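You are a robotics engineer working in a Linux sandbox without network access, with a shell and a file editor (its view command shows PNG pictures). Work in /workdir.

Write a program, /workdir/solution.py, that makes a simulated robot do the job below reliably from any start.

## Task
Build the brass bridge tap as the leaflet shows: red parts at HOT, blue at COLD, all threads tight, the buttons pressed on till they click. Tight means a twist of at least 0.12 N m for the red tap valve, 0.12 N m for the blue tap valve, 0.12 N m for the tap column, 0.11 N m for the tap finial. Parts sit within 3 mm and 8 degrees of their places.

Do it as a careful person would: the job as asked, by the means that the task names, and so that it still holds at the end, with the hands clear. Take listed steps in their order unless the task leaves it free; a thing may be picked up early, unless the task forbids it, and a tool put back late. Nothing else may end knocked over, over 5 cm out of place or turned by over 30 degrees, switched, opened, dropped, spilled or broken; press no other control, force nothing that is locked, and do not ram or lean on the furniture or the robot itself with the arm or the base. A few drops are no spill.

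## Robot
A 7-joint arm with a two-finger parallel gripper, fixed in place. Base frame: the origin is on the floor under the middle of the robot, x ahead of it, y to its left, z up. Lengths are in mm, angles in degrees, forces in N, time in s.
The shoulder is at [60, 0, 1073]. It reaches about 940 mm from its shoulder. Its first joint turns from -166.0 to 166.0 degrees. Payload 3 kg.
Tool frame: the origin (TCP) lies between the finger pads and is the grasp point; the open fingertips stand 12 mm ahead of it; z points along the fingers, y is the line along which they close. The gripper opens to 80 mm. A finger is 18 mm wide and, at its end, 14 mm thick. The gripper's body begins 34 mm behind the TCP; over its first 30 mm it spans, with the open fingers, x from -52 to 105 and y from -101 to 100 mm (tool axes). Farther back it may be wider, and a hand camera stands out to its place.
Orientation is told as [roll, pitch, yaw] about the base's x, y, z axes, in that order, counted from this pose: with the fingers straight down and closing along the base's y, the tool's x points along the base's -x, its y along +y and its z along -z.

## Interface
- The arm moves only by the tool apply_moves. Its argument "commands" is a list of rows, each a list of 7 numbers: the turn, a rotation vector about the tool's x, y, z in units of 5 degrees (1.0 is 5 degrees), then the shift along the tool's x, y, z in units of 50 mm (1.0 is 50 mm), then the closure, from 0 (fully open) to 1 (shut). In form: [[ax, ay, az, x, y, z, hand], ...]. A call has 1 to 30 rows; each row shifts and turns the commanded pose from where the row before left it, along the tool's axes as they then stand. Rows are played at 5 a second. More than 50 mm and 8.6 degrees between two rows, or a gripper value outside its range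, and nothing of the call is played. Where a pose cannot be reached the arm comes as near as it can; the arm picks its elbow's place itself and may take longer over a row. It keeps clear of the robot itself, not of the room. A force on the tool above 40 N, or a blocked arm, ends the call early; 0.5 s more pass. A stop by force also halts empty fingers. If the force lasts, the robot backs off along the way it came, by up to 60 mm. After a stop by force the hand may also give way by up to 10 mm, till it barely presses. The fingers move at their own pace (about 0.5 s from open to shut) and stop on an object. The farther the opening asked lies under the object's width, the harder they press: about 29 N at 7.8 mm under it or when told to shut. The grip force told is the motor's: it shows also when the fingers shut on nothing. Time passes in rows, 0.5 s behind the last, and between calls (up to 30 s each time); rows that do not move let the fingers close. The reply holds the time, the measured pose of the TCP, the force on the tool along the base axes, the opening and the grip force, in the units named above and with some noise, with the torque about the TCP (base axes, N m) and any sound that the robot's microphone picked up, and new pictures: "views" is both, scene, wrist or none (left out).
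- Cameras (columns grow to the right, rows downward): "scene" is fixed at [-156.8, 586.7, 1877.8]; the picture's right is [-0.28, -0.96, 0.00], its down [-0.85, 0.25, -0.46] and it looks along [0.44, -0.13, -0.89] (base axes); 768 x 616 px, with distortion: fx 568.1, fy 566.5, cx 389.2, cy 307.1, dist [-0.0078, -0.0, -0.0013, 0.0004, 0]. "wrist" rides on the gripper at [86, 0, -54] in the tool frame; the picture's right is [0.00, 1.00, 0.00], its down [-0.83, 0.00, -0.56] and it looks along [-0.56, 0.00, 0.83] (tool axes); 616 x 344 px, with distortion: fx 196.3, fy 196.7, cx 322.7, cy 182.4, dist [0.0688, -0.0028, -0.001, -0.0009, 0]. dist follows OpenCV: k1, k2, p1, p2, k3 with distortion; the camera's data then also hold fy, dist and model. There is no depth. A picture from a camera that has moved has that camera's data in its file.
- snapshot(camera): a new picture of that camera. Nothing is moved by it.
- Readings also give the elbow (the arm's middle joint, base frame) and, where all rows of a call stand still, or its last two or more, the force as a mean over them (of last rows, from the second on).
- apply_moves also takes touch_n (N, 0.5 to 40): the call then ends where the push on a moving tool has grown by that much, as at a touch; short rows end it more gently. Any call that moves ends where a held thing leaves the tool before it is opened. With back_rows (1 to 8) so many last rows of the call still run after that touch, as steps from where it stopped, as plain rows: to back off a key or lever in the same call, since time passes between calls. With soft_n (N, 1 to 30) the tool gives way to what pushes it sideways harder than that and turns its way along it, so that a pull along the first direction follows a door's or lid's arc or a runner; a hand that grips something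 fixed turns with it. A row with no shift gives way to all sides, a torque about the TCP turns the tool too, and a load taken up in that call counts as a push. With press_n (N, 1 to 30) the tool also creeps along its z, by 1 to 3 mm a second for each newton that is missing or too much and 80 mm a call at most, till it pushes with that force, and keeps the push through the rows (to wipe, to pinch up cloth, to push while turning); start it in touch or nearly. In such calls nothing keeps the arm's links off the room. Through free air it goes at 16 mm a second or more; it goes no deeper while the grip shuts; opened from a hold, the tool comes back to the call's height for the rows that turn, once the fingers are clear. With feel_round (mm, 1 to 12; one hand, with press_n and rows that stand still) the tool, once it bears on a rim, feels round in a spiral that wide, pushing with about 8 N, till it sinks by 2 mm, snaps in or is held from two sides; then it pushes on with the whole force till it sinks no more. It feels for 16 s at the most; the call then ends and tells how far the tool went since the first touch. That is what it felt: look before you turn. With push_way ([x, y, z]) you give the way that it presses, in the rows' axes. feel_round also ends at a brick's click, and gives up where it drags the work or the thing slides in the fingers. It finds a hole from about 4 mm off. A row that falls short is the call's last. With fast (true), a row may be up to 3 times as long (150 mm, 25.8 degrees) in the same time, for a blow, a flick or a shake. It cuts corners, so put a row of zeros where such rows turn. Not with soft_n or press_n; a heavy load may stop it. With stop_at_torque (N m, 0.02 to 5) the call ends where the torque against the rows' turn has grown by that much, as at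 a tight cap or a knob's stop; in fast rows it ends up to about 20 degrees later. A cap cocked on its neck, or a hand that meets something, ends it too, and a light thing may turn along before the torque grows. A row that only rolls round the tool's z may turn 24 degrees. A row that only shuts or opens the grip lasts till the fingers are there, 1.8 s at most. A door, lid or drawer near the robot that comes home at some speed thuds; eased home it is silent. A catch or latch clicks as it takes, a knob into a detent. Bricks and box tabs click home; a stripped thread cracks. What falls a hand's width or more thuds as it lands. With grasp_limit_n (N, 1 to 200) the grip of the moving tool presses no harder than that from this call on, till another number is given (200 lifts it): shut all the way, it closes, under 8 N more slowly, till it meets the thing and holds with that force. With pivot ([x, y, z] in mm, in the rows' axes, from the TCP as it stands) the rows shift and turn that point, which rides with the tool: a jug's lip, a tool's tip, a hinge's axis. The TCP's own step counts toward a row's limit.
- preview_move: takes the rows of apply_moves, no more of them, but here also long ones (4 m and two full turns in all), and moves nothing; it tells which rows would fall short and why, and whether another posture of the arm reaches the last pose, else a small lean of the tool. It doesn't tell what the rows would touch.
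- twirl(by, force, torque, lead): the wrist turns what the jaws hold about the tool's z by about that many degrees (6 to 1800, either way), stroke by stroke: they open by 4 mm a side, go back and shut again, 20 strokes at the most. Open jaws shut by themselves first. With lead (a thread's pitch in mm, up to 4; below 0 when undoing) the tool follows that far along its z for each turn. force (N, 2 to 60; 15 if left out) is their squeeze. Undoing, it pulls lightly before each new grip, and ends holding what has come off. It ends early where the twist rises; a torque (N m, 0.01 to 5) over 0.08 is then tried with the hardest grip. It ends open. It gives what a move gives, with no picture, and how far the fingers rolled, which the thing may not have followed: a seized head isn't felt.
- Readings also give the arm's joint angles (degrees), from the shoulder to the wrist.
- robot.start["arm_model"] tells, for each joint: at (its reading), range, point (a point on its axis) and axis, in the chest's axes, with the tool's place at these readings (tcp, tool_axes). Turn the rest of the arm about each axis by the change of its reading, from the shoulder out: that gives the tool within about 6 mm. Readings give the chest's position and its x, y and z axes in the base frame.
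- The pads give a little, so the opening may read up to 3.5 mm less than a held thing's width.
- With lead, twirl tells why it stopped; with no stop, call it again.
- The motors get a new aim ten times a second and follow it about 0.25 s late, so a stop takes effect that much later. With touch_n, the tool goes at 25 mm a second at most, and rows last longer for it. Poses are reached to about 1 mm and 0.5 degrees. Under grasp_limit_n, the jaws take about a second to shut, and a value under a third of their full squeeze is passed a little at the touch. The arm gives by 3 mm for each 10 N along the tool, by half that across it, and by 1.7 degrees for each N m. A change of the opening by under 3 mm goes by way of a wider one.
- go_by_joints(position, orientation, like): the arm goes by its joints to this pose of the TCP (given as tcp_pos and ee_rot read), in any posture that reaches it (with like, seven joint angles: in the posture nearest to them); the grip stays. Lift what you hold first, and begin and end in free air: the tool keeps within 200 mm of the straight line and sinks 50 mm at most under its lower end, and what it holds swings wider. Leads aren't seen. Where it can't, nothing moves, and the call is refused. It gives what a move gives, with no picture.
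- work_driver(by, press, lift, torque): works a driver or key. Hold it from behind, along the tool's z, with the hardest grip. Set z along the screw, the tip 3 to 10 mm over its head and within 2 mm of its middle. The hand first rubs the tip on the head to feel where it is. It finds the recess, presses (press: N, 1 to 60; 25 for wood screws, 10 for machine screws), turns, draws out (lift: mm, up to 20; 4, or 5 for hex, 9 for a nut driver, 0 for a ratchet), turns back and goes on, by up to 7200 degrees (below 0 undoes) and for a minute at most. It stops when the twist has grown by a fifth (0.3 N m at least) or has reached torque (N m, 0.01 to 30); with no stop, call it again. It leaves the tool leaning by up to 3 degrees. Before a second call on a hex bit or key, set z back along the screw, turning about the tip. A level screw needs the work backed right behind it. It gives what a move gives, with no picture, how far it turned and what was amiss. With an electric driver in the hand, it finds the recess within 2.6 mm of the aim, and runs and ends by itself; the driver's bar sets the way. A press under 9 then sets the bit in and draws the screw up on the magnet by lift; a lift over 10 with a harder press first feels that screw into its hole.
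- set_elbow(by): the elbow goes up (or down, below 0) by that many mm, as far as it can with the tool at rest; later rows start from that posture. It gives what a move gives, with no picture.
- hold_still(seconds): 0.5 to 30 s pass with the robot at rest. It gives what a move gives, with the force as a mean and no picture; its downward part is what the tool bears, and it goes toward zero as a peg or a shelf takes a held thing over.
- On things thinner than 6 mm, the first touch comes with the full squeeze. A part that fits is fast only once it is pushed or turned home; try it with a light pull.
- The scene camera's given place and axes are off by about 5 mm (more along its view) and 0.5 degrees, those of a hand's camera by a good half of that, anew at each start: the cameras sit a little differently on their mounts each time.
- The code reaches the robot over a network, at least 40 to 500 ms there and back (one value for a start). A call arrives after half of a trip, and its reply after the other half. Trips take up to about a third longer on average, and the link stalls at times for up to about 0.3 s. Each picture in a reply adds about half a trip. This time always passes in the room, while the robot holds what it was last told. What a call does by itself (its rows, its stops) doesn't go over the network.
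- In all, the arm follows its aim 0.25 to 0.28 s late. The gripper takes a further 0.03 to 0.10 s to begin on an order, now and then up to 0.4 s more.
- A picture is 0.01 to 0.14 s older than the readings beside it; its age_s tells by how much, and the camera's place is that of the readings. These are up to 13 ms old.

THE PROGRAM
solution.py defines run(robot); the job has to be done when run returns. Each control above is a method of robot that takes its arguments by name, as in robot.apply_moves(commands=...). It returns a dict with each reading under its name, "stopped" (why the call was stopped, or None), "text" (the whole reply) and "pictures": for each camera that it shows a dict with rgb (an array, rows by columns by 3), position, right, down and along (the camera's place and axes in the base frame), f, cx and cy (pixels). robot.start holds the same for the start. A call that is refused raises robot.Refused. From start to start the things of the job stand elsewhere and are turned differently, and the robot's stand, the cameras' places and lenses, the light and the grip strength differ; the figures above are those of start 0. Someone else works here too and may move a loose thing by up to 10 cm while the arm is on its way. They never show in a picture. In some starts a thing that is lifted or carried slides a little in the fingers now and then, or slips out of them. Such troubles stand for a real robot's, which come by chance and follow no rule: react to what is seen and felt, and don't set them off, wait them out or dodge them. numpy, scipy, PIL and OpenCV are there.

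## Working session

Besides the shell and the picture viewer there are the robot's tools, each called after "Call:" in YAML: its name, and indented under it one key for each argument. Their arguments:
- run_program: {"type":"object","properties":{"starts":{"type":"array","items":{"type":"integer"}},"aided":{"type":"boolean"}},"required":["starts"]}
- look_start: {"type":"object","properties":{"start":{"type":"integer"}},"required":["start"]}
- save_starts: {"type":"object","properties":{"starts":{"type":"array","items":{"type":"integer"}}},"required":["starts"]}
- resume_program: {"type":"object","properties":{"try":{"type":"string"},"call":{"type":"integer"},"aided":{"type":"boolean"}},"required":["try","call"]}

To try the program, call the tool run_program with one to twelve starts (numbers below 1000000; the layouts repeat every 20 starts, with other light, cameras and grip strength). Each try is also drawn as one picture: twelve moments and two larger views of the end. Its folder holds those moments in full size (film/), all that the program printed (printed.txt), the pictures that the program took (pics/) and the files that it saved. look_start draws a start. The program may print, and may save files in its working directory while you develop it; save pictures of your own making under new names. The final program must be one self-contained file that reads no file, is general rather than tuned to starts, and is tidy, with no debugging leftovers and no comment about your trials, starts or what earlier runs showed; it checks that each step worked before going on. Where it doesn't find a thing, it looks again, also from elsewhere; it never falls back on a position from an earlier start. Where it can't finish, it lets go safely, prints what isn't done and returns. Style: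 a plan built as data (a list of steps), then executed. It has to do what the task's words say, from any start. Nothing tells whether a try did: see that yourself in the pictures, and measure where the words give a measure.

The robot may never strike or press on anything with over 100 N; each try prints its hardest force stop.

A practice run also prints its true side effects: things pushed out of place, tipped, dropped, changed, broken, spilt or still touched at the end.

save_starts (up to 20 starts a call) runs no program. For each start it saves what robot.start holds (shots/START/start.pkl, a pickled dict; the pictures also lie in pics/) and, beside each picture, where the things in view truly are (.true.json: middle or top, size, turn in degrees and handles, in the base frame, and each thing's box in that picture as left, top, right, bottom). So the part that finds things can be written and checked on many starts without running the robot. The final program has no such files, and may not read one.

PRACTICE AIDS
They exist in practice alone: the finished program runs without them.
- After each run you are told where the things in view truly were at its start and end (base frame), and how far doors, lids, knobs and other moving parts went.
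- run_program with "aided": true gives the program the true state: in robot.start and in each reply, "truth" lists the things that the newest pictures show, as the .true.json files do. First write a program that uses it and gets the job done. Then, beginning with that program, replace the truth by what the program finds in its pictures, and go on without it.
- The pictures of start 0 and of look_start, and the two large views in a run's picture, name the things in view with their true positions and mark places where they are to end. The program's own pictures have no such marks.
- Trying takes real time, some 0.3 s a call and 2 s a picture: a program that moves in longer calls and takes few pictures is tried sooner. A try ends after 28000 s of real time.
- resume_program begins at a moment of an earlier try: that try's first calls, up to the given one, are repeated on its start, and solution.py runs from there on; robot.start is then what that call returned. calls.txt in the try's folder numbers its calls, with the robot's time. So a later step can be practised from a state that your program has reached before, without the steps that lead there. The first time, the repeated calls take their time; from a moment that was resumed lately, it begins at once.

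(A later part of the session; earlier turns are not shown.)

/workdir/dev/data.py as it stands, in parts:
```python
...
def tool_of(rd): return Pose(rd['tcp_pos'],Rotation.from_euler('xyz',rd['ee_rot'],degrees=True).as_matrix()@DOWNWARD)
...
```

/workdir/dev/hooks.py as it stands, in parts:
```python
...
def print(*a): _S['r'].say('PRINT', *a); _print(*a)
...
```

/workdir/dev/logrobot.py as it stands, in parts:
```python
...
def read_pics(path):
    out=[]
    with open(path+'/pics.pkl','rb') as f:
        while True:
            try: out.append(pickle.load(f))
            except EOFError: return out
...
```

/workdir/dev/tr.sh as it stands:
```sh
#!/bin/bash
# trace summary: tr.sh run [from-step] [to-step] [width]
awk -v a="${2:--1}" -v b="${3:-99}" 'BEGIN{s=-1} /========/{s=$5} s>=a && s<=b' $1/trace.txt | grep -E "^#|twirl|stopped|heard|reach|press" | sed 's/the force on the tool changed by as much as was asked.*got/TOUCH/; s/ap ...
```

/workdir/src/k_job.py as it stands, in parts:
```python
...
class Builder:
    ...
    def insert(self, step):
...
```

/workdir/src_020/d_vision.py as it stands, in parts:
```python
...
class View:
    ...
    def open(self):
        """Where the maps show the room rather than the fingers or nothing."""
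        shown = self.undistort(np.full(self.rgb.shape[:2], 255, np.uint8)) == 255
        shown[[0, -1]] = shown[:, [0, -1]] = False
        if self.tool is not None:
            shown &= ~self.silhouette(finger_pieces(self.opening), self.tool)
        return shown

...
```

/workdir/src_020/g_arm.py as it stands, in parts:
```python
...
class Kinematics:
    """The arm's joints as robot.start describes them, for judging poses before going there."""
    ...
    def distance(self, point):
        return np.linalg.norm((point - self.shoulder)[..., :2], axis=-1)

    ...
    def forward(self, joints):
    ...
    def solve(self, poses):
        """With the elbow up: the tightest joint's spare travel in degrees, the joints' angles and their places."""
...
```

```bash
cd /workdir; bash dev/tr.sh runs/021_start34 12 12 210 | grep -v "track_tap True" | head -40; grep -n "40 N\|above" runs/021_start34/trace.txt | head -3 | cut -c1-330; grep "shift spout" runs/021_start34/trace.txt | wc -l
```

```text
# > carry_out ======== 12 spout at the middle post t=867.0 cpu=172
# < inspect spout c=[783.5,429.4,928.1] tilt=9 m=0.39 err=[0.5,0.4,-0.9] truetilt=10 cpu=4.4
# > shift spout
# > pick spout cost=3.0 open=29 lean=15
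# < pick held p=[-39.8,5.2,18.6] tilt=[-15.1,-8.9,0.] w=15.0
# > put_down 
# < measure_held held p=[-40.7,5.2,17.2] tilt=[-15.1,-9.2,0.]
339 n=9 touch=2.5 t=899.6 p=[633.4,298.2,972.2] F=[1.3,0.5,-0.3] T=[0.0,-0.02,0.01] w=15.0 g=43.3 stopped in row 9: TOUCH
# < put_down spout c=[636.2,301.1,1004.7] tilt=71 m=0.50 err=[22.2,-21.9,-0.3] truetilt=80 cpu=2.2
# < inspect spout c=[666.5,202.6,925.4] tilt=88 m=0.42 err=[0.5,-1.4,-0.6] truetilt=85 cpu=7.9
# > shift spout
# > pick spout cost=30.7 open=29 lean=10
# < pick held p=[-62.9,-38.1,-11.2] tilt=[-49.7,-74.7,0.] w=14.5
# > put_down 
# < measure_held held p=[-63.,-38.1,-13.3] tilt=[-50.2,-75.5,0.] cpu=1.1
359 n=10 touch=2.5 t=942.0 p=[636.8,298.1,961.9] F=[-0.2,0.3,-1.8] T=[-0.01,-0.03,0.0] w=14.4 g=43.2 stopped in row 10: TOUCH
# < put_down spout c=[636.4,300.9,952.9] tilt=94 m=0.50 err=[2.4,-0.1,23.9] truetilt=97 cpu=2.3
# < inspect spout c=[633.2,299.5,928.8] tilt=96 m=0.46 err=[-0.8,-1.5,-0.2] truetilt=97 cpu=10.3
# > shift spout
# > pick spout cost=30.5 open=29 lean=5
# < pick held p=[-66.1,-39.,3.7] tilt=[-52.6,-75.1,0.] w=14.9
# > put_down 
# < measure_held held p=[-66.2,-39.,3.6] tilt=[-52.6,-75.2,0.] cpu=1.1
374 n=10 touch=2.5 t=978.6 p=[633.4,300.1,940.5] F=[-0.3,-0.5,-2.1] T=[-0.04,-0.06,-0.01] w=14.9 g=42.6 stopped in row 10: TOUCH
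# < put_down spout c=[633.9,302.8,934.5] tilt=89 m=0.50 err=[-2.1,-2.2,5.5] truetilt=97 cpu=2.1
# < inspect spout c=[636.,303.7,928.8] tilt=96 m=0.43 err=[-0.,-1.3,-0.2] truetilt=97 cpu=5.6
# > shift spout
# > pick spout cost=30.5 open=29 lean=5
# < pick held p=[-65.8,-39.,2.8] tilt=[-52.6,-75.1,0.] w=14.7
# > put_down 
# < measure_held held p=[-65.8,-39.,2.5] tilt=[-52.6,-75.1,0.] cpu=1.4
388 n=10 touch=2.5 t=1009.5 p=[634.8,298.4,940.1] F=[-0.1,-0.9,-1.6] T=[-0.03,-0.05,0.01] w=14.7 g=42.5 stopped in row 10: TOUCH
# < put_down spout c=[635.7,301.3,935.3] tilt=88 m=0.50 err=[-2.3,-1.7,6.3] truetilt=97 cpu=2.7
# < inspect spout c=[637.5,302.5,928.8] tilt=96 m=0.46 err=[-0.5,-0.5,-0.2] truetilt=97 cpu=5.3
# > shift spout
# > pick spout cost=30.5 open=29 lean=5
# < pick held p=[-65.9,-39.,3.1] tilt=[-52.6,-75.1,0.] w=14.7
# > put_down 
# < measure_held held p=[-65.6,-39.,3.3] tilt=[-52.4,-74.8,0.] cpu=1.3
402 n=9 touch=2.5 t=1039.9 p=[635.8,299.0,937.7] F=[0.0,0.7,-1.4] T=[-0.03,-0.02,0.0] w=14.7 g=42.7 stopped in row 9: TOUCH
163:119 apply_ comma=2 t=259.5 p=[507.1,457.7,1006.3] r=[0.1,0.1,54.9] F=[-1.2,0.2,1.7] T=[-0.01,0.0,0.0] w=29.3 g=0.0 mean force: [-0.44, -0.03, 4.69] stopped in row 2: the force on the tool passed its limit at 40 N (the readings are from after the stop); the commanded pose is now the measured one
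60
```

View /workdir/runs/021_start34/film.png

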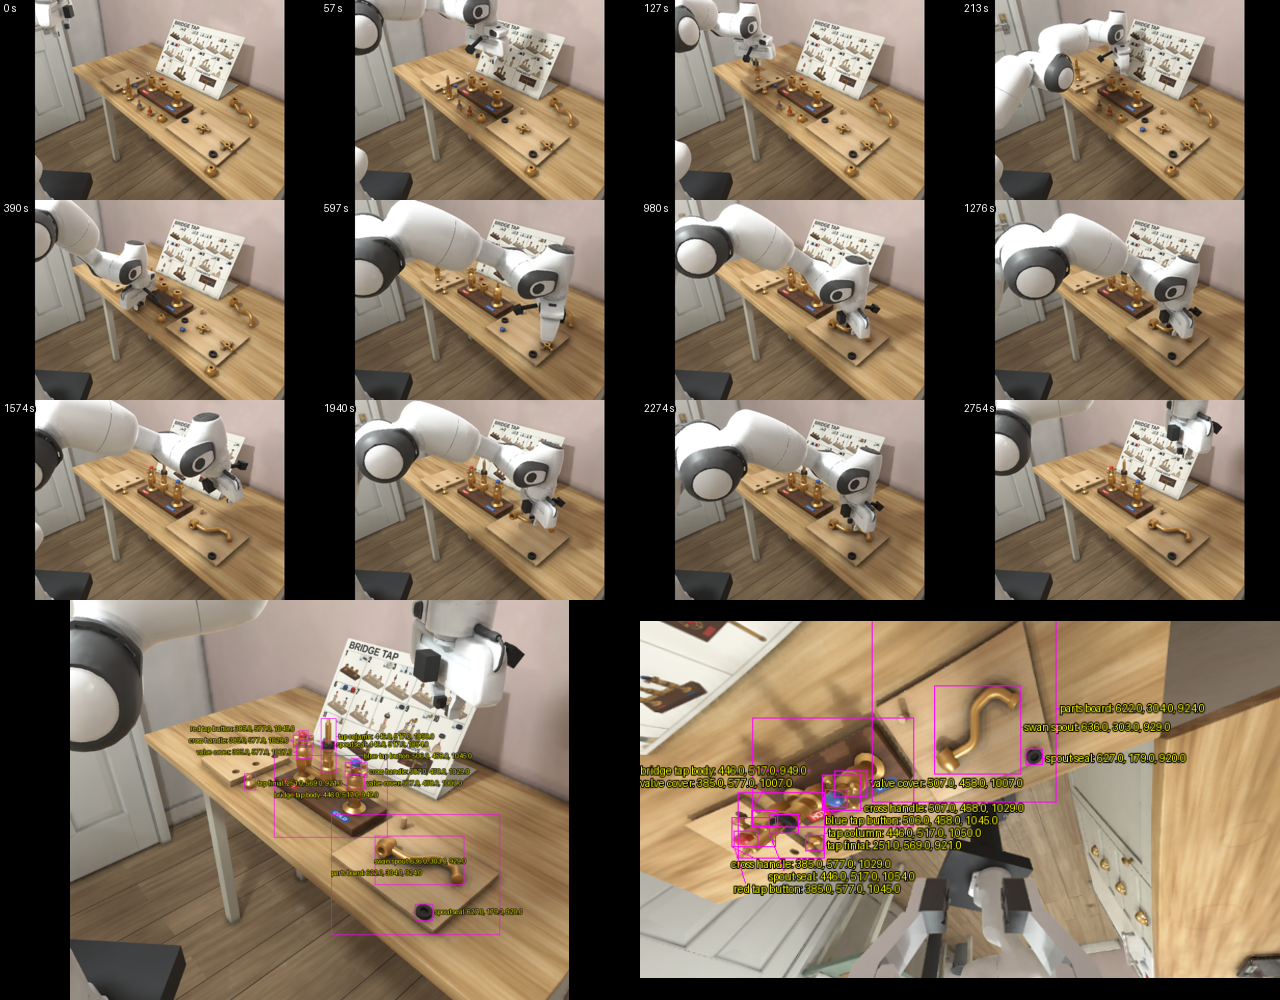

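```bash
cd /workdir; cat dev/load.py; cat tmp/k8.py | head -50; sed -n 150,168p runs/021_start34/trace.txt | cut -c1-260
```

```text
import glob, pickle, json, time, sys
def _load(g, upto='z'):
    for f in sorted(glob.glob('/workdir/src/*.py')):
        if f.split('/')[-1][0] <= upto:
            exec(compile(open(f).read(), f, 'exec'), g)
_load(globals())
def things(i): return json.load(open(f'/workdir/shots/{i}/pics/000_scene.true.json'))['things']
import sys; sys.path.insert(0,'/workdir/tmp')
from k5 import *
P=wrist_pics('016_start41'); k=Kinematics(pickle.load(open('runs/016_start41/start.pkl','rb')))
for a,b in((335,337),(350,352)):
    ps=[p for p in P if p['n'] in(a,b)]; W=world_at(ps[0]); W.bare_spots=pickle.load(open('runs/016_start41/bare.pkl','rb')); cam=cam_at(ps[0])
    sp=W.one(SPOUT); W.find_parts([view_of(p,cam) for p in ps],sp.centre,50+sp.shape.radius); sp=W.one(SPOUT)
    print(vs_truth(sp,ps[1]['truth']),sp.pose.tilt,angle_between(sp.pose.R[2],spout_flank(sp.pose)),sp.clarity)
    H=FakeHand(W,k); B=Builder(H,PLAN)
    for s in PLAN[:12]: B.placed[s]=None
    B.fetch(PLAN[12]); print(H.last); spin=B.choose_spin(PLAN[12]); T=B.tool_for(PLAN[12],154,spin); print(spin,T.p,T.axis,k.solve([T])[:2],H.planner.relief().clearance([T],HAND_POINTS,5),H.planner.relief().clearance([T],HAND_POINTS,13))
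110 apply_ comma=4 touch=4 t=247.2 p=[620.2,242.8,940.5] r=[0.2,-0.1,60.8] F=[0.9,0.5,0.4] T=[-0.04,0.0,0.01] w=31.7 g=0.0
111 apply_ comma=3 touch=4 t=248.5 p=[621.5,243.1,933.2] r=[-0.1,0.3,60.8] F=[0.5,0.6,-0.1] T=[0.0,-0.02,-0.02] w=31.7 g=0.0
112 apply_ comma=2 t=249.7 p=[621.6,243.1,933.0] r=[-0.1,0.2,60.8] F=[0.4,0.1,2.6] T=[0.0,-0.03,0.03] w=16.1 g=43.1 mean force: [-0.19, 0.16, 1.64]
113 apply_ comma=5 t=251.3 p=[620.9,243.1,977.3] r=[0.0,0.3,60.8] F=[0.1,0.0,-0.6] T=[-0.01,0.0,-0.01] w=16.1 g=42.7
# < pick held p=[0.3,0.,17.3] tilt=[0.,0.,0.] w=16.1 cpu=0.1
114 apply_ comma=8 t=253.8 p=[507.3,457.3,1033.2] r=[-0.2,-0.3,54.5] F=[0.0,-0.7,-0.6] T=[0.0,-0.01,-0.02] w=16.1 g=43.0
115 snapshot {'camera': 'wrist'} 
# < measure_held held p=[0.3,0.,16.9] tilt=[0.,0.,0.] cpu=0.2
# < track_tap True p=[445.9,517.6,903.9] yaw=-44.30 cpu=0.1
116 apply_ comma=5 touch=4 t=256.0 p=[506.5,459.5,1014.4] r=[0.2,0.1,54.5] F=[-0.1,-0.5,0.2] T=[0.0,-0.02,-0.02] w=16.1 g=43.1
117 apply_ comma=2 t=257.0 p=[506.7,458.5,1015.4] r=[0.2,0.1,54.5] F=[-0.3,1.0,-0.3] T=[0.02,0.02,0.01] w=16.1 g=43.3
118 apply_ comma=5 touch=5 t=258.6 p=[506.9,458.1,1006.2] r=[-0.1,0.0,54.9] F=[0.3,0.5,2.0] T=[0.03,0.04,-0.01] w=16.1 g=42.5
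# < lower True foot=85.4 cpu=0.0
119 apply_ comma=2 t=259.5 p=[507.1,457.7,1006.3] r=[0.1,0.1,54.9] F=[-1.2,0.2,1.7] T=[-0.01,0.0,0.0] w=29.3 g=0.0 mean force: [-0.44, -0.03, 4.69] stopped in row 2: the force on the tool passed its limit at 40 N (the readings are from after the stop); the com
120 apply_ comma=5 t=261.2 p=[507.3,457.7,1043.6] r=[0.1,0.1,54.9] F=[-0.1,0.0,0.2] T=[0.01,0.0,0.0] w=25.4 g=0.0
121 snapshot {'camera': 'wrist'} 
# < track_tap True p=[446.,517.3,903.9] yaw=-44.27 cpu=0.3
# < gauge seat at COLD dz=-0.0 yaw=0.0 tilt=0 views=1 cpu=0.3
# > carry_out ======== 2 red valve at HOT t=261.2 cpu=115
```

```bash
cd /workdir; cat tmp/k5.py; cat tmp/b1.py | head -40
```

```text
import sys; sys.path.insert(0,'/workdir/dev')
from data import *
cal=pickle.load(open('tmp/cal2.pkl','rb'))
def world_of(n):
    if n==49:
        p=[p for p in wrist_pics('013_start49') if p['tag']['step']==0][0]; W=world_at(p); W.bare_spots=pickle.load(open('runs/013_start49/bare.pkl','rb'))
        return W,Kinematics(pickle.load(open('runs/013_start49/start.pkl','rb')))
    T=things_of(pickle.load(open(f'tmp/world{n}.pkl','rb')))
    W=World(T[0]); W.scenery=[t for t in T[1:] if t.kind not in PARTS]; W.loose=[t for t in T if t.kind in PARTS]
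    s=pickle.load(open(f'runs/011_start{n}/start.pkl','rb')); k=Kinematics(s)
    cam=Camera(Pose(*cal[n]['mount'])); vs=survey_views(n,cam); cam.wood=wood_colour(vs)
    for t in W.loose:
        if t.kind in(RED_BUTTON,BLUE_BUTTON,SEAL,SEAT) and 0<t.pose.tilt<43 and not(n in(27,28) and t.kind is SEAL): t.pose=Pose((*t.centre[:2],W.support(t.centre)))
    W.explain(vs,W.things); W.find_bare_spots(vs); return W,k
class FakeArm:
    heard=set()
class FakeHand:
    def __init__(s,W,k): s.world=W; s.planner=Planner(k,W); s.arm=FakeArm(); s.arm.pose=Pose(W.body.pose.at(250),k.facing(W.body.pose.p,45)); s.held=None; s.k=k
    def inspect(s,t,near=None): return t
    def search(s,k): return [t for t in s.world.loose if t.kind is k]
    def pick(s,t,g):
        s.world.loose.remove(t); s.held=Thing(t.kind,g.tool.inverse()); s.w=g.width; s.arm.pose=t.pose@g.tool; s.last=f'{t.kind.name} r={s.k.distance(t.centre):.0f} tilt {t.pose.tilt:.0f} cost {g.cost:.0f} lean {angle_between(s.arm.pose.axis,-UP):.0f} at {g.tool.p.round()}'
    def slide(s,t,g): print('     slide',t.kind.name,g.slide.round()); t.pose=t.pose.moved(g.slide)
    def put_down(s,res,sh=()):
        t0=time.time(); p=s.planner.putting_pose(s.held,s.w,s.arm.pose,res,sh)
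        if not p: print('     NO PUT',s.last); s.held=None; raise Impasse('x')
        t=Thing(s.held.kind,p@s.held.pose); tilt=angle_between(t.pose.R@t.kind.rest[2],UP); tilt=min(tilt,180-tilt) if t.kind.flips else tilt
        print('     shift',s.last,f'-> lean {angle_between(p.axis,-UP):.0f} tilt {tilt:.0f} r={s.k.distance(t.centre):.0f} moved {np.linalg.norm(p.p-s.arm.pose.p):.0f} cpu {time.time()-t0:.1f}')
        if t.kind is SPOUT and tilt>45: t=t.rested(spout_flank(t.pose),s.world.support(t.pose.p))
        if tilt<t.kind.steady and t.kind is not SPOUT: t.pose=Pose((*t.centre[:2],s.world.support(t.centre)),rot_z(t.pose.yaw))
        s.world.loose.append(t); s.held=None; s.arm.pose=p
def dry(W,k,steps=PLAN):
    H=FakeHand(W,k); B=Builder(H,PLAN)
    for s in PLAN[:PLAN.index(steps[0])]: B.placed[s]=None
    for step in steps:
        for a in range(3):
            try:
                t0=time.time(); B.make_room(step); B.fetch(step); spin=B.choose_spin(step); H.held=None; B.note(step,step.pose(W.body,step.home))
                if time.time()-t0>8 or (step.yaw is not None and wrap(spin,step.kind.period)): print('   ',step,'spin',spin,'cpu',round(time.time()-t0))
                break
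            except Setback as e: print('   ',step,'SETBACK',e)
            except Impasse as e: print('   ',step,'IMPASSE',e); break
if __name__=='__main__':
  for n in map(int,sys.argv[1:]):
    print(n); dry(*world_of(n))
# bench: find_parts on stored inspections.  args: [fresh] run-prefixes
import sys; sys.path.insert(0,'/workdir/dev')
from data import *
from multiprocessing import Pool
cv2.setNumThreads(1)
def load_case(c,fresh=False):
    fake=dict(tag=dict(state=c['r']['state'])); W=world_at(fake); cam=cam_at(fake)
    if fresh: W.loose=[t for t in W.loose if np.linalg.norm((t.centre-c['r']['place'])[:2])>35]
    return W,[view_of(p,cam) for p in c['ps']]
def judge(c,W):
    pl=c['r']['place']; reach=min(c['r']['reach'],170)-25; lines=[]
    T=[u for u in c['truth'] if NAMES.get(u['name']) in PARTS and u['centre'][2]<975+20*(NAMES[u['name']] is COLUMN) and not any(t.kind is NAMES[u['name']] and np.linalg.norm(t.centre-u['centre'])<12 for t in W.tap)]
    n=0
    for u in T:
        if np.linalg.norm((u['centre']-pl)[:2])>(30 if c['r']['reach']<160 else reach): continue
        k=NAMES[u['name']]; n+=1
        near=[t for t in W.loose if np.linalg.norm(t.centre-u['centre'])<22+(k in(SPOUT,COLUMN))*25]
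        mine=[t for t in near if t.kind is k]
        if not mine: lines.append(f"MISS {k.name} tilt={u['tilt']} got {[(t.kind.name,round(t.pose.tilt),round(t.clarity,2)) for t in near]}"); continue
        e,dt,_=vs_truth(mine[0],[u])
        if (e>3.2 and k is not SPOUT) or e>9 or abs(dt)>12: lines.append(f"POSE {k.name} true={u['tilt']} got={mine[0].pose.tilt:.0f} err={e:.1f} cl={mine[0].clarity:.2f}")
    for t in W.loose:
        if np.linalg.norm((t.centre-pl)[:2])<c['r']['reach'] and not any(np.linalg.norm(t.centre-u['centre'])<25+(t.kind in(SPOUT,COLUMN))*25 for u in T):
            lines.append(f"GHOST {t.kind.name} tilt={t.pose.tilt:.0f} cl={t.clarity:.2f} d={np.linalg.norm((t.centre-pl)[:2]):.0f}")
    return n,lines
def work(a):
    f,fresh=a; out=[]; N=0
    for c in pickle.load(open(f,'rb')):
        W,vs=load_case(c,fresh); W.find_parts(vs,c['r']['place'],c['r']['reach']); n,lines=judge(c,W); N+=n
        out+=[f"{f.split('/')[-1][:-4]}:{c['r']['n']} {l}" for l in lines]
    return N,out
if __name__=='__main__':
    fresh='fresh' in sys.argv; pre=[a for a in sys.argv[1:] if a!='fresh'] or ['']
    fs=[f for f in sorted(glob.glob('tmp/bench/*.pkl')) if any(p in f for p in pre)]
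    t0=time.time()
    with Pool(2) as P: R=P.map(work,[(f,fresh) for f in fs],1)
    L=sum([r[1] for r in R],[]); print('\n'.join(L)); print(sum(r[0] for r in R),'parts',Counter(l.split()[1] for l in L),f'{time.time()-t0:.0f}s')
```

```bash
cd /workdir; cat dev/data.py | sed -n 1,60p; cat > tmp/states.py <<'E'
# keeps the light part of every run's pictures: states, readings, truth
import sys,os,glob,pickle; sys.path.insert(0,'/workdir/dev')
from logrobot import read_pics
os.makedirs('tmp/states',exist_ok=True)
for f in sorted(glob.glob('runs/0[12]*_start*/pics.pkl')):
    run=f.split('/')[1]
    if run<'013' or os.path.exists(f'tmp/states/{run}.pkl'): continue
    out=[dict(n=p['n'],tag=p['tag'],truth=p['truth'],reading=p['reading']) for p in read_pics('runs/'+run) if p['tag'] and 'wrist' in p['pictures']]
    pickle.dump(out,open(f'tmp/states/{run}.pkl','wb'))
E
python tmp/states.py; du -sh tmp/states runs; df -h /workdir | tail -1; python - <<'E'
import pickle
s=pickle.load(open('/workdir/runs/021_start90/start.pkl','rb')); m=s['arm_model']
for k,v in m.items(): print(k,v)
E
```

```text
import sys; sys.path.insert(0,'/workdir/dev')
from load import *
from logrobot import read_pics
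np.set_printoptions(suppress=True,linewidth=200)
NAMES={'bridge tap body':BODY,'valve seat':SEAT,'valve cover':COVER,'cross handle':HANDLE,'spout seal':SEAL,'swan spout':SPOUT,'red tap valve':RED_VALVE,'blue tap valve':BLUE_VALVE,
 'red tap button':RED_BUTTON,'blue tap button':BLUE_BUTTON,'tap column':COLUMN,'tap finial':FINIAL,'parts block':BLOCK,'parts board':BOARD,'leaflet':LEAFLET}
def tool_of(rd): return Pose(rd['tcp_pos'],Rotation.from_euler('xyz',rd['ee_rot'],degrees=True).as_matrix()@DOWNWARD)
def view_of(p,cam): return View(p['pictures']['wrist'],cam,tool_of(p['reading']),p['reading']['gripper_width'])
def survey_views(n,cam): return [view_of(p,cam) for p in read_pics(f'/workdir/runs/011_start{n}')[:13]]
def grid(ims,n):
    ims=list(ims); ims+=[np.zeros_like(ims[0])]*(-len(ims)%n)
    return np.vstack([np.hstack(ims[k:k+n]) for k in range(0,len(ims),n)])
def paint(view):
    col=np.array([(0,200,255),(0,0,0),(255,255,255),(90,90,90),(0,0,255),(255,80,0),(120,0,120),(0,90,0)],'f4')
    return np.clip(np.tensordot(np.maximum(view.evidence,0)/100,col,(0,0)),0,255).astype('u1')
def outline(view,things,im=None,col=(0,255,0)):
    im=view.rgb[:,:,::-1].copy() if im is None else im
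    z=im.shape[1]/view.rgb.shape[1]
    for t in things:
        X=t.shape.contours(t.pose.to_local(view.eye),600)[0]
        for q in view.project(t.pose.to_world(X)):
            if abs(q).max()<2000: cv2.circle(im,tuple(((q+0.5)*z-0.5).round().astype(int)),0,col,-1)
    return im
def crop(view,things,centre,w=90,size=250,draw=True):
    d=unit(centre-view.eye); ex=unit(np.cross(d,UP+1e-3)); ey=np.cross(d,ex); D=np.linalg.norm(centre-view.eye)
    a,b=np.meshgrid(*[(np.arange(size)-size/2)*w/size]*2)
    im=cv2.remap(view.rgb,view.project(centre+a[...,None]*ex+b[...,None]*ey).astype('f4'),None,cv2.INTER_CUBIC)[:,:,::-1].copy()
    for t in things if draw else []:
        X=t.pose.to_world(t.shape.contours(t.pose.to_local(view.eye),500)[0])-view.eye
        for q in np.stack([X@ex,X@ey],1)/(X@d)[:,None]*D*size/w+size/2: cv2.circle(im,tuple(q.round().astype(int)),0,(0,255,0),-1)
    return im
KN={k.name:k for k in PARTS+[BODY,LEAFLET,BOARD,BLOCK,PEG]}
def ortho(R): return Rotation.from_matrix(R).as_matrix()
def things_of(ts): return [Thing(KN[a],Pose(b,ortho(c))) for a,b,c in ts]
def world_at(p):
    s=p['tag']['state']; W=World(things_of(s['tap'])[0]); W.tap=[W.body]+things_of(s['tap'])[1:]; W.scenery=things_of(s['scenery']); W.loose=things_of(s['loose']); W.usual_match=s['usual']
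    return W
def cam_at(p): s=p['tag']['state']; return Camera(Pose(*s['mount']),s['wood'])
def held_at(p): h=things_of(p['tag']['state']['held']); return h[0] if h else None
def wrist_pics(run): return [p for p in read_pics(run if run.startswith('/') else '/workdir/runs/'+run) if 'wrist' in p['pictures'] and p['tag']]
def label(im,s): cv2.putText(im,str(s),(2,12),0,0.4,(0,255,255),1); return im
def vs_truth(t,truth):
    c=[u for u in truth if NAMES.get(u['name']) is t.kind]
    if not c: return 999,0,None
    u=min(c,key=lambda u:np.linalg.norm(t.centre-u['centre'])); tt=min(u['tilt'],180-u['tilt']) if t.kind.flips else u['tilt']
    return np.linalg.norm((t.centre-u['centre']-vec(.7,0,.3))*(1,1,0.5)),t.pose.tilt-tt,u
36M	tmp/states
5.4G	runs
/dev/vda        252G  7.4G   74G  10% /
at [49.36, -12.64, 1.8, 110.39, 0.4, 82.24, 51.07]
range [[-164.0, 164.0], [-99.0, 99.0], [-164.0, 164.0], [6.0, 174.0], [-164.0, 164.0], [-33.0, 179.0], [-209.0, 119.0]]
point [[60.0, 0.0, 0.0], [60.0, 0.0, 0.0], [15.0, -52.5, 308.3], [65.4, 10.3, 326.4], [311.1, 315.3, 356.3], [311.1, 315.3, 356.3], [366.4, 383.7, 249.3]]
axis [[0.0, 0.0, 1.0], [-0.7588, 0.6513, 0.0], [-0.1425, -0.166, 0.9758], [-0.7784, 0.6277, -0.0069], [0.6227, 0.7707, -0.135], [-0.7779, 0.6284, 0.0], [0.0, 0.0, -1.0]]
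slides [False, False, False, False, False, False, False]
tcp [366.4, 383.7, 149.3]
tool_axes [[-1.0, 0.0, 0.0], [0.0, 1.0, 0.0], [0.0, 0.0, -1.0]]
```

```bash
cd /workdir; cat > tmp/a1.py <<'E'
import sys; sys.path.insert(0,'/workdir/dev')
from data import *
rows=[]
for f in sorted(glob.glob('tmp/states/021*.pkl')):
    run=f.split('/')[-1][:-4]; k=Kinematics(pickle.load(open(f'runs/{run}/start.pkl','rb'))); S=pickle.load(open(f,'rb'))
    J=np.array([s['reading']['joint angles'] for s in S]); T=[tool_of(s['reading']) for s in S]
    p,R,pts,ax=k.forward(J); sp,J0,_=k.solve(T); _,_,p0,a0=k.forward(J0)
    for i in range(len(S)):
        if sp[i]>0: rows.append((abs(J[i,2]),np.linalg.norm(pts[i,5]-p0[i,5]),np.linalg.norm(pts[i,5]+82*ax[i,5]-p0[i,5]-82*a0[i,5]),(pts[i,5]+82*ax[i,5]-p0[i,5]-82*a0[i,5])[2],(pts[i,3]-p0[i,3])[2],k.distance(T[i].p),T[i].p[2]-904))
r=np.array(rows); print(len(r))
for lo,hi in((0,10),(10,20),(20,30),(30,45),(45,200)):
    m=(r[:,0]>=lo)&(r[:,0]<hi); print(lo,hi,m.sum(),*[np.percentile(r[m,c],[5,50,95]).round() for c in(1,2,3,4)])
E
OMP_NUM_THREADS=1 python tmp/a1.py; grep -h "^# < gauge" runs/021*/trace.txt runs/016*/trace.txt | python -c "
import sys,re,collections,numpy as np
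d=collections.defaultdict(list)
for l in sys.stdin:
    m=re.match(r'# < gauge (.*) at .* dz=(\S+) yaw=(\S+) tilt=(\S+) views=(\d)',l)
    if m: d[m[1],m[5]].append([float(m[i]) for i in (2,3,4)])
for k,v in sorted(d.items()):
    v=np.array(v); print(k,len(v),'dz',np.percentile(v[:,0],[0,10,50,90,100]).round(1),'tilt max',v[:,2].max())
"
```

```text
1484
0 10 509 [0. 1. 4.] [0. 1. 6.] [-1. -0.  1.] [-1. -0.  0.]
10 20 432 [ 1.  4. 10.] [ 1.  5. 13.] [-2. -0.  1.] [-3. -0.  0.]
20 30 299 [ 1.  7. 19.] [ 1.  9. 26.] [-3. -0.  5.] [-8. -1.  0.]
30 45 209 [ 1.  9. 30.] [ 1. 13. 41.] [-7. -0.  3.] [-14.  -2.   0.]
45 200 35 [ 1. 13. 43.] [ 2. 17. 59.] [-10.   0.   1.] [-25.  -4.  -0.]
('blue button', '1') 18 dz [-0.5 -0.3  0.1  0.4  0.7] tilt max 0.0
('blue button', '2') 21 dz [-1.  -0.5 -0.1  0.3  0.6] tilt max 10.0
('blue valve', '1') 19 dz [-1.  -0.7 -0.2  0.1  0.2] tilt max 0.0
('column', '1') 18 dz [-0.6 -0.6 -0.3 -0.1  0.1] tilt max 0.0
('cover', '1') 38 dz [-1.9 -1.2 -0.4  0.2  0.5] tilt max 0.0
('cover', '2') 2 dz [-13.3 -13.2 -12.6 -12.  -11.9] tilt max 8.0
('finial', '1') 11 dz [0.5 0.7 1.1 1.8 2.2] tilt max 0.0
('finial', '2') 22 dz [0.  0.2 0.6 1.  1.8] tilt max 0.0
('handle', '1') 36 dz [-1.  -0.8 -0.3  0.1  0.5] tilt max 0.0
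('handle', '2') 42 dz [-8.7 -1.3 -0.7 -0.4 -0.2] tilt max 24.0
('red button', '1') 18 dz [-1.  -0.7 -0.   0.4  0.9] tilt max 0.0
('red button', '2') 32 dz [-1.6 -1.  -0.3  0.3  1.1] tilt max 15.0
('red valve', '1') 19 dz [-0.7 -0.5 -0.2  0.1  0.2] tilt max 0.0
('seal', '1') 42 dz [-1.9 -1.2  1.6  3.   3.8] tilt max 0.0
('seal', '2') 21 dz [-0.6  1.7  2.6  2.8  3.2] tilt max 0.0
('seat', '1') 39 dz [-0.3 -0.   0.   0.   0.6] tilt max 0.0
('seat', '2') 1 dz [-0. -0. -0. -0. -0.] tilt max 0.0
('spout', '1') 31 dz [-0.5  0.7  2.3  4.4  6.2] tilt max 0.0
('spout', '2') 49 dz [-2.1 -1.2 -0.1  4.1  5.7] tilt max 0.0
```

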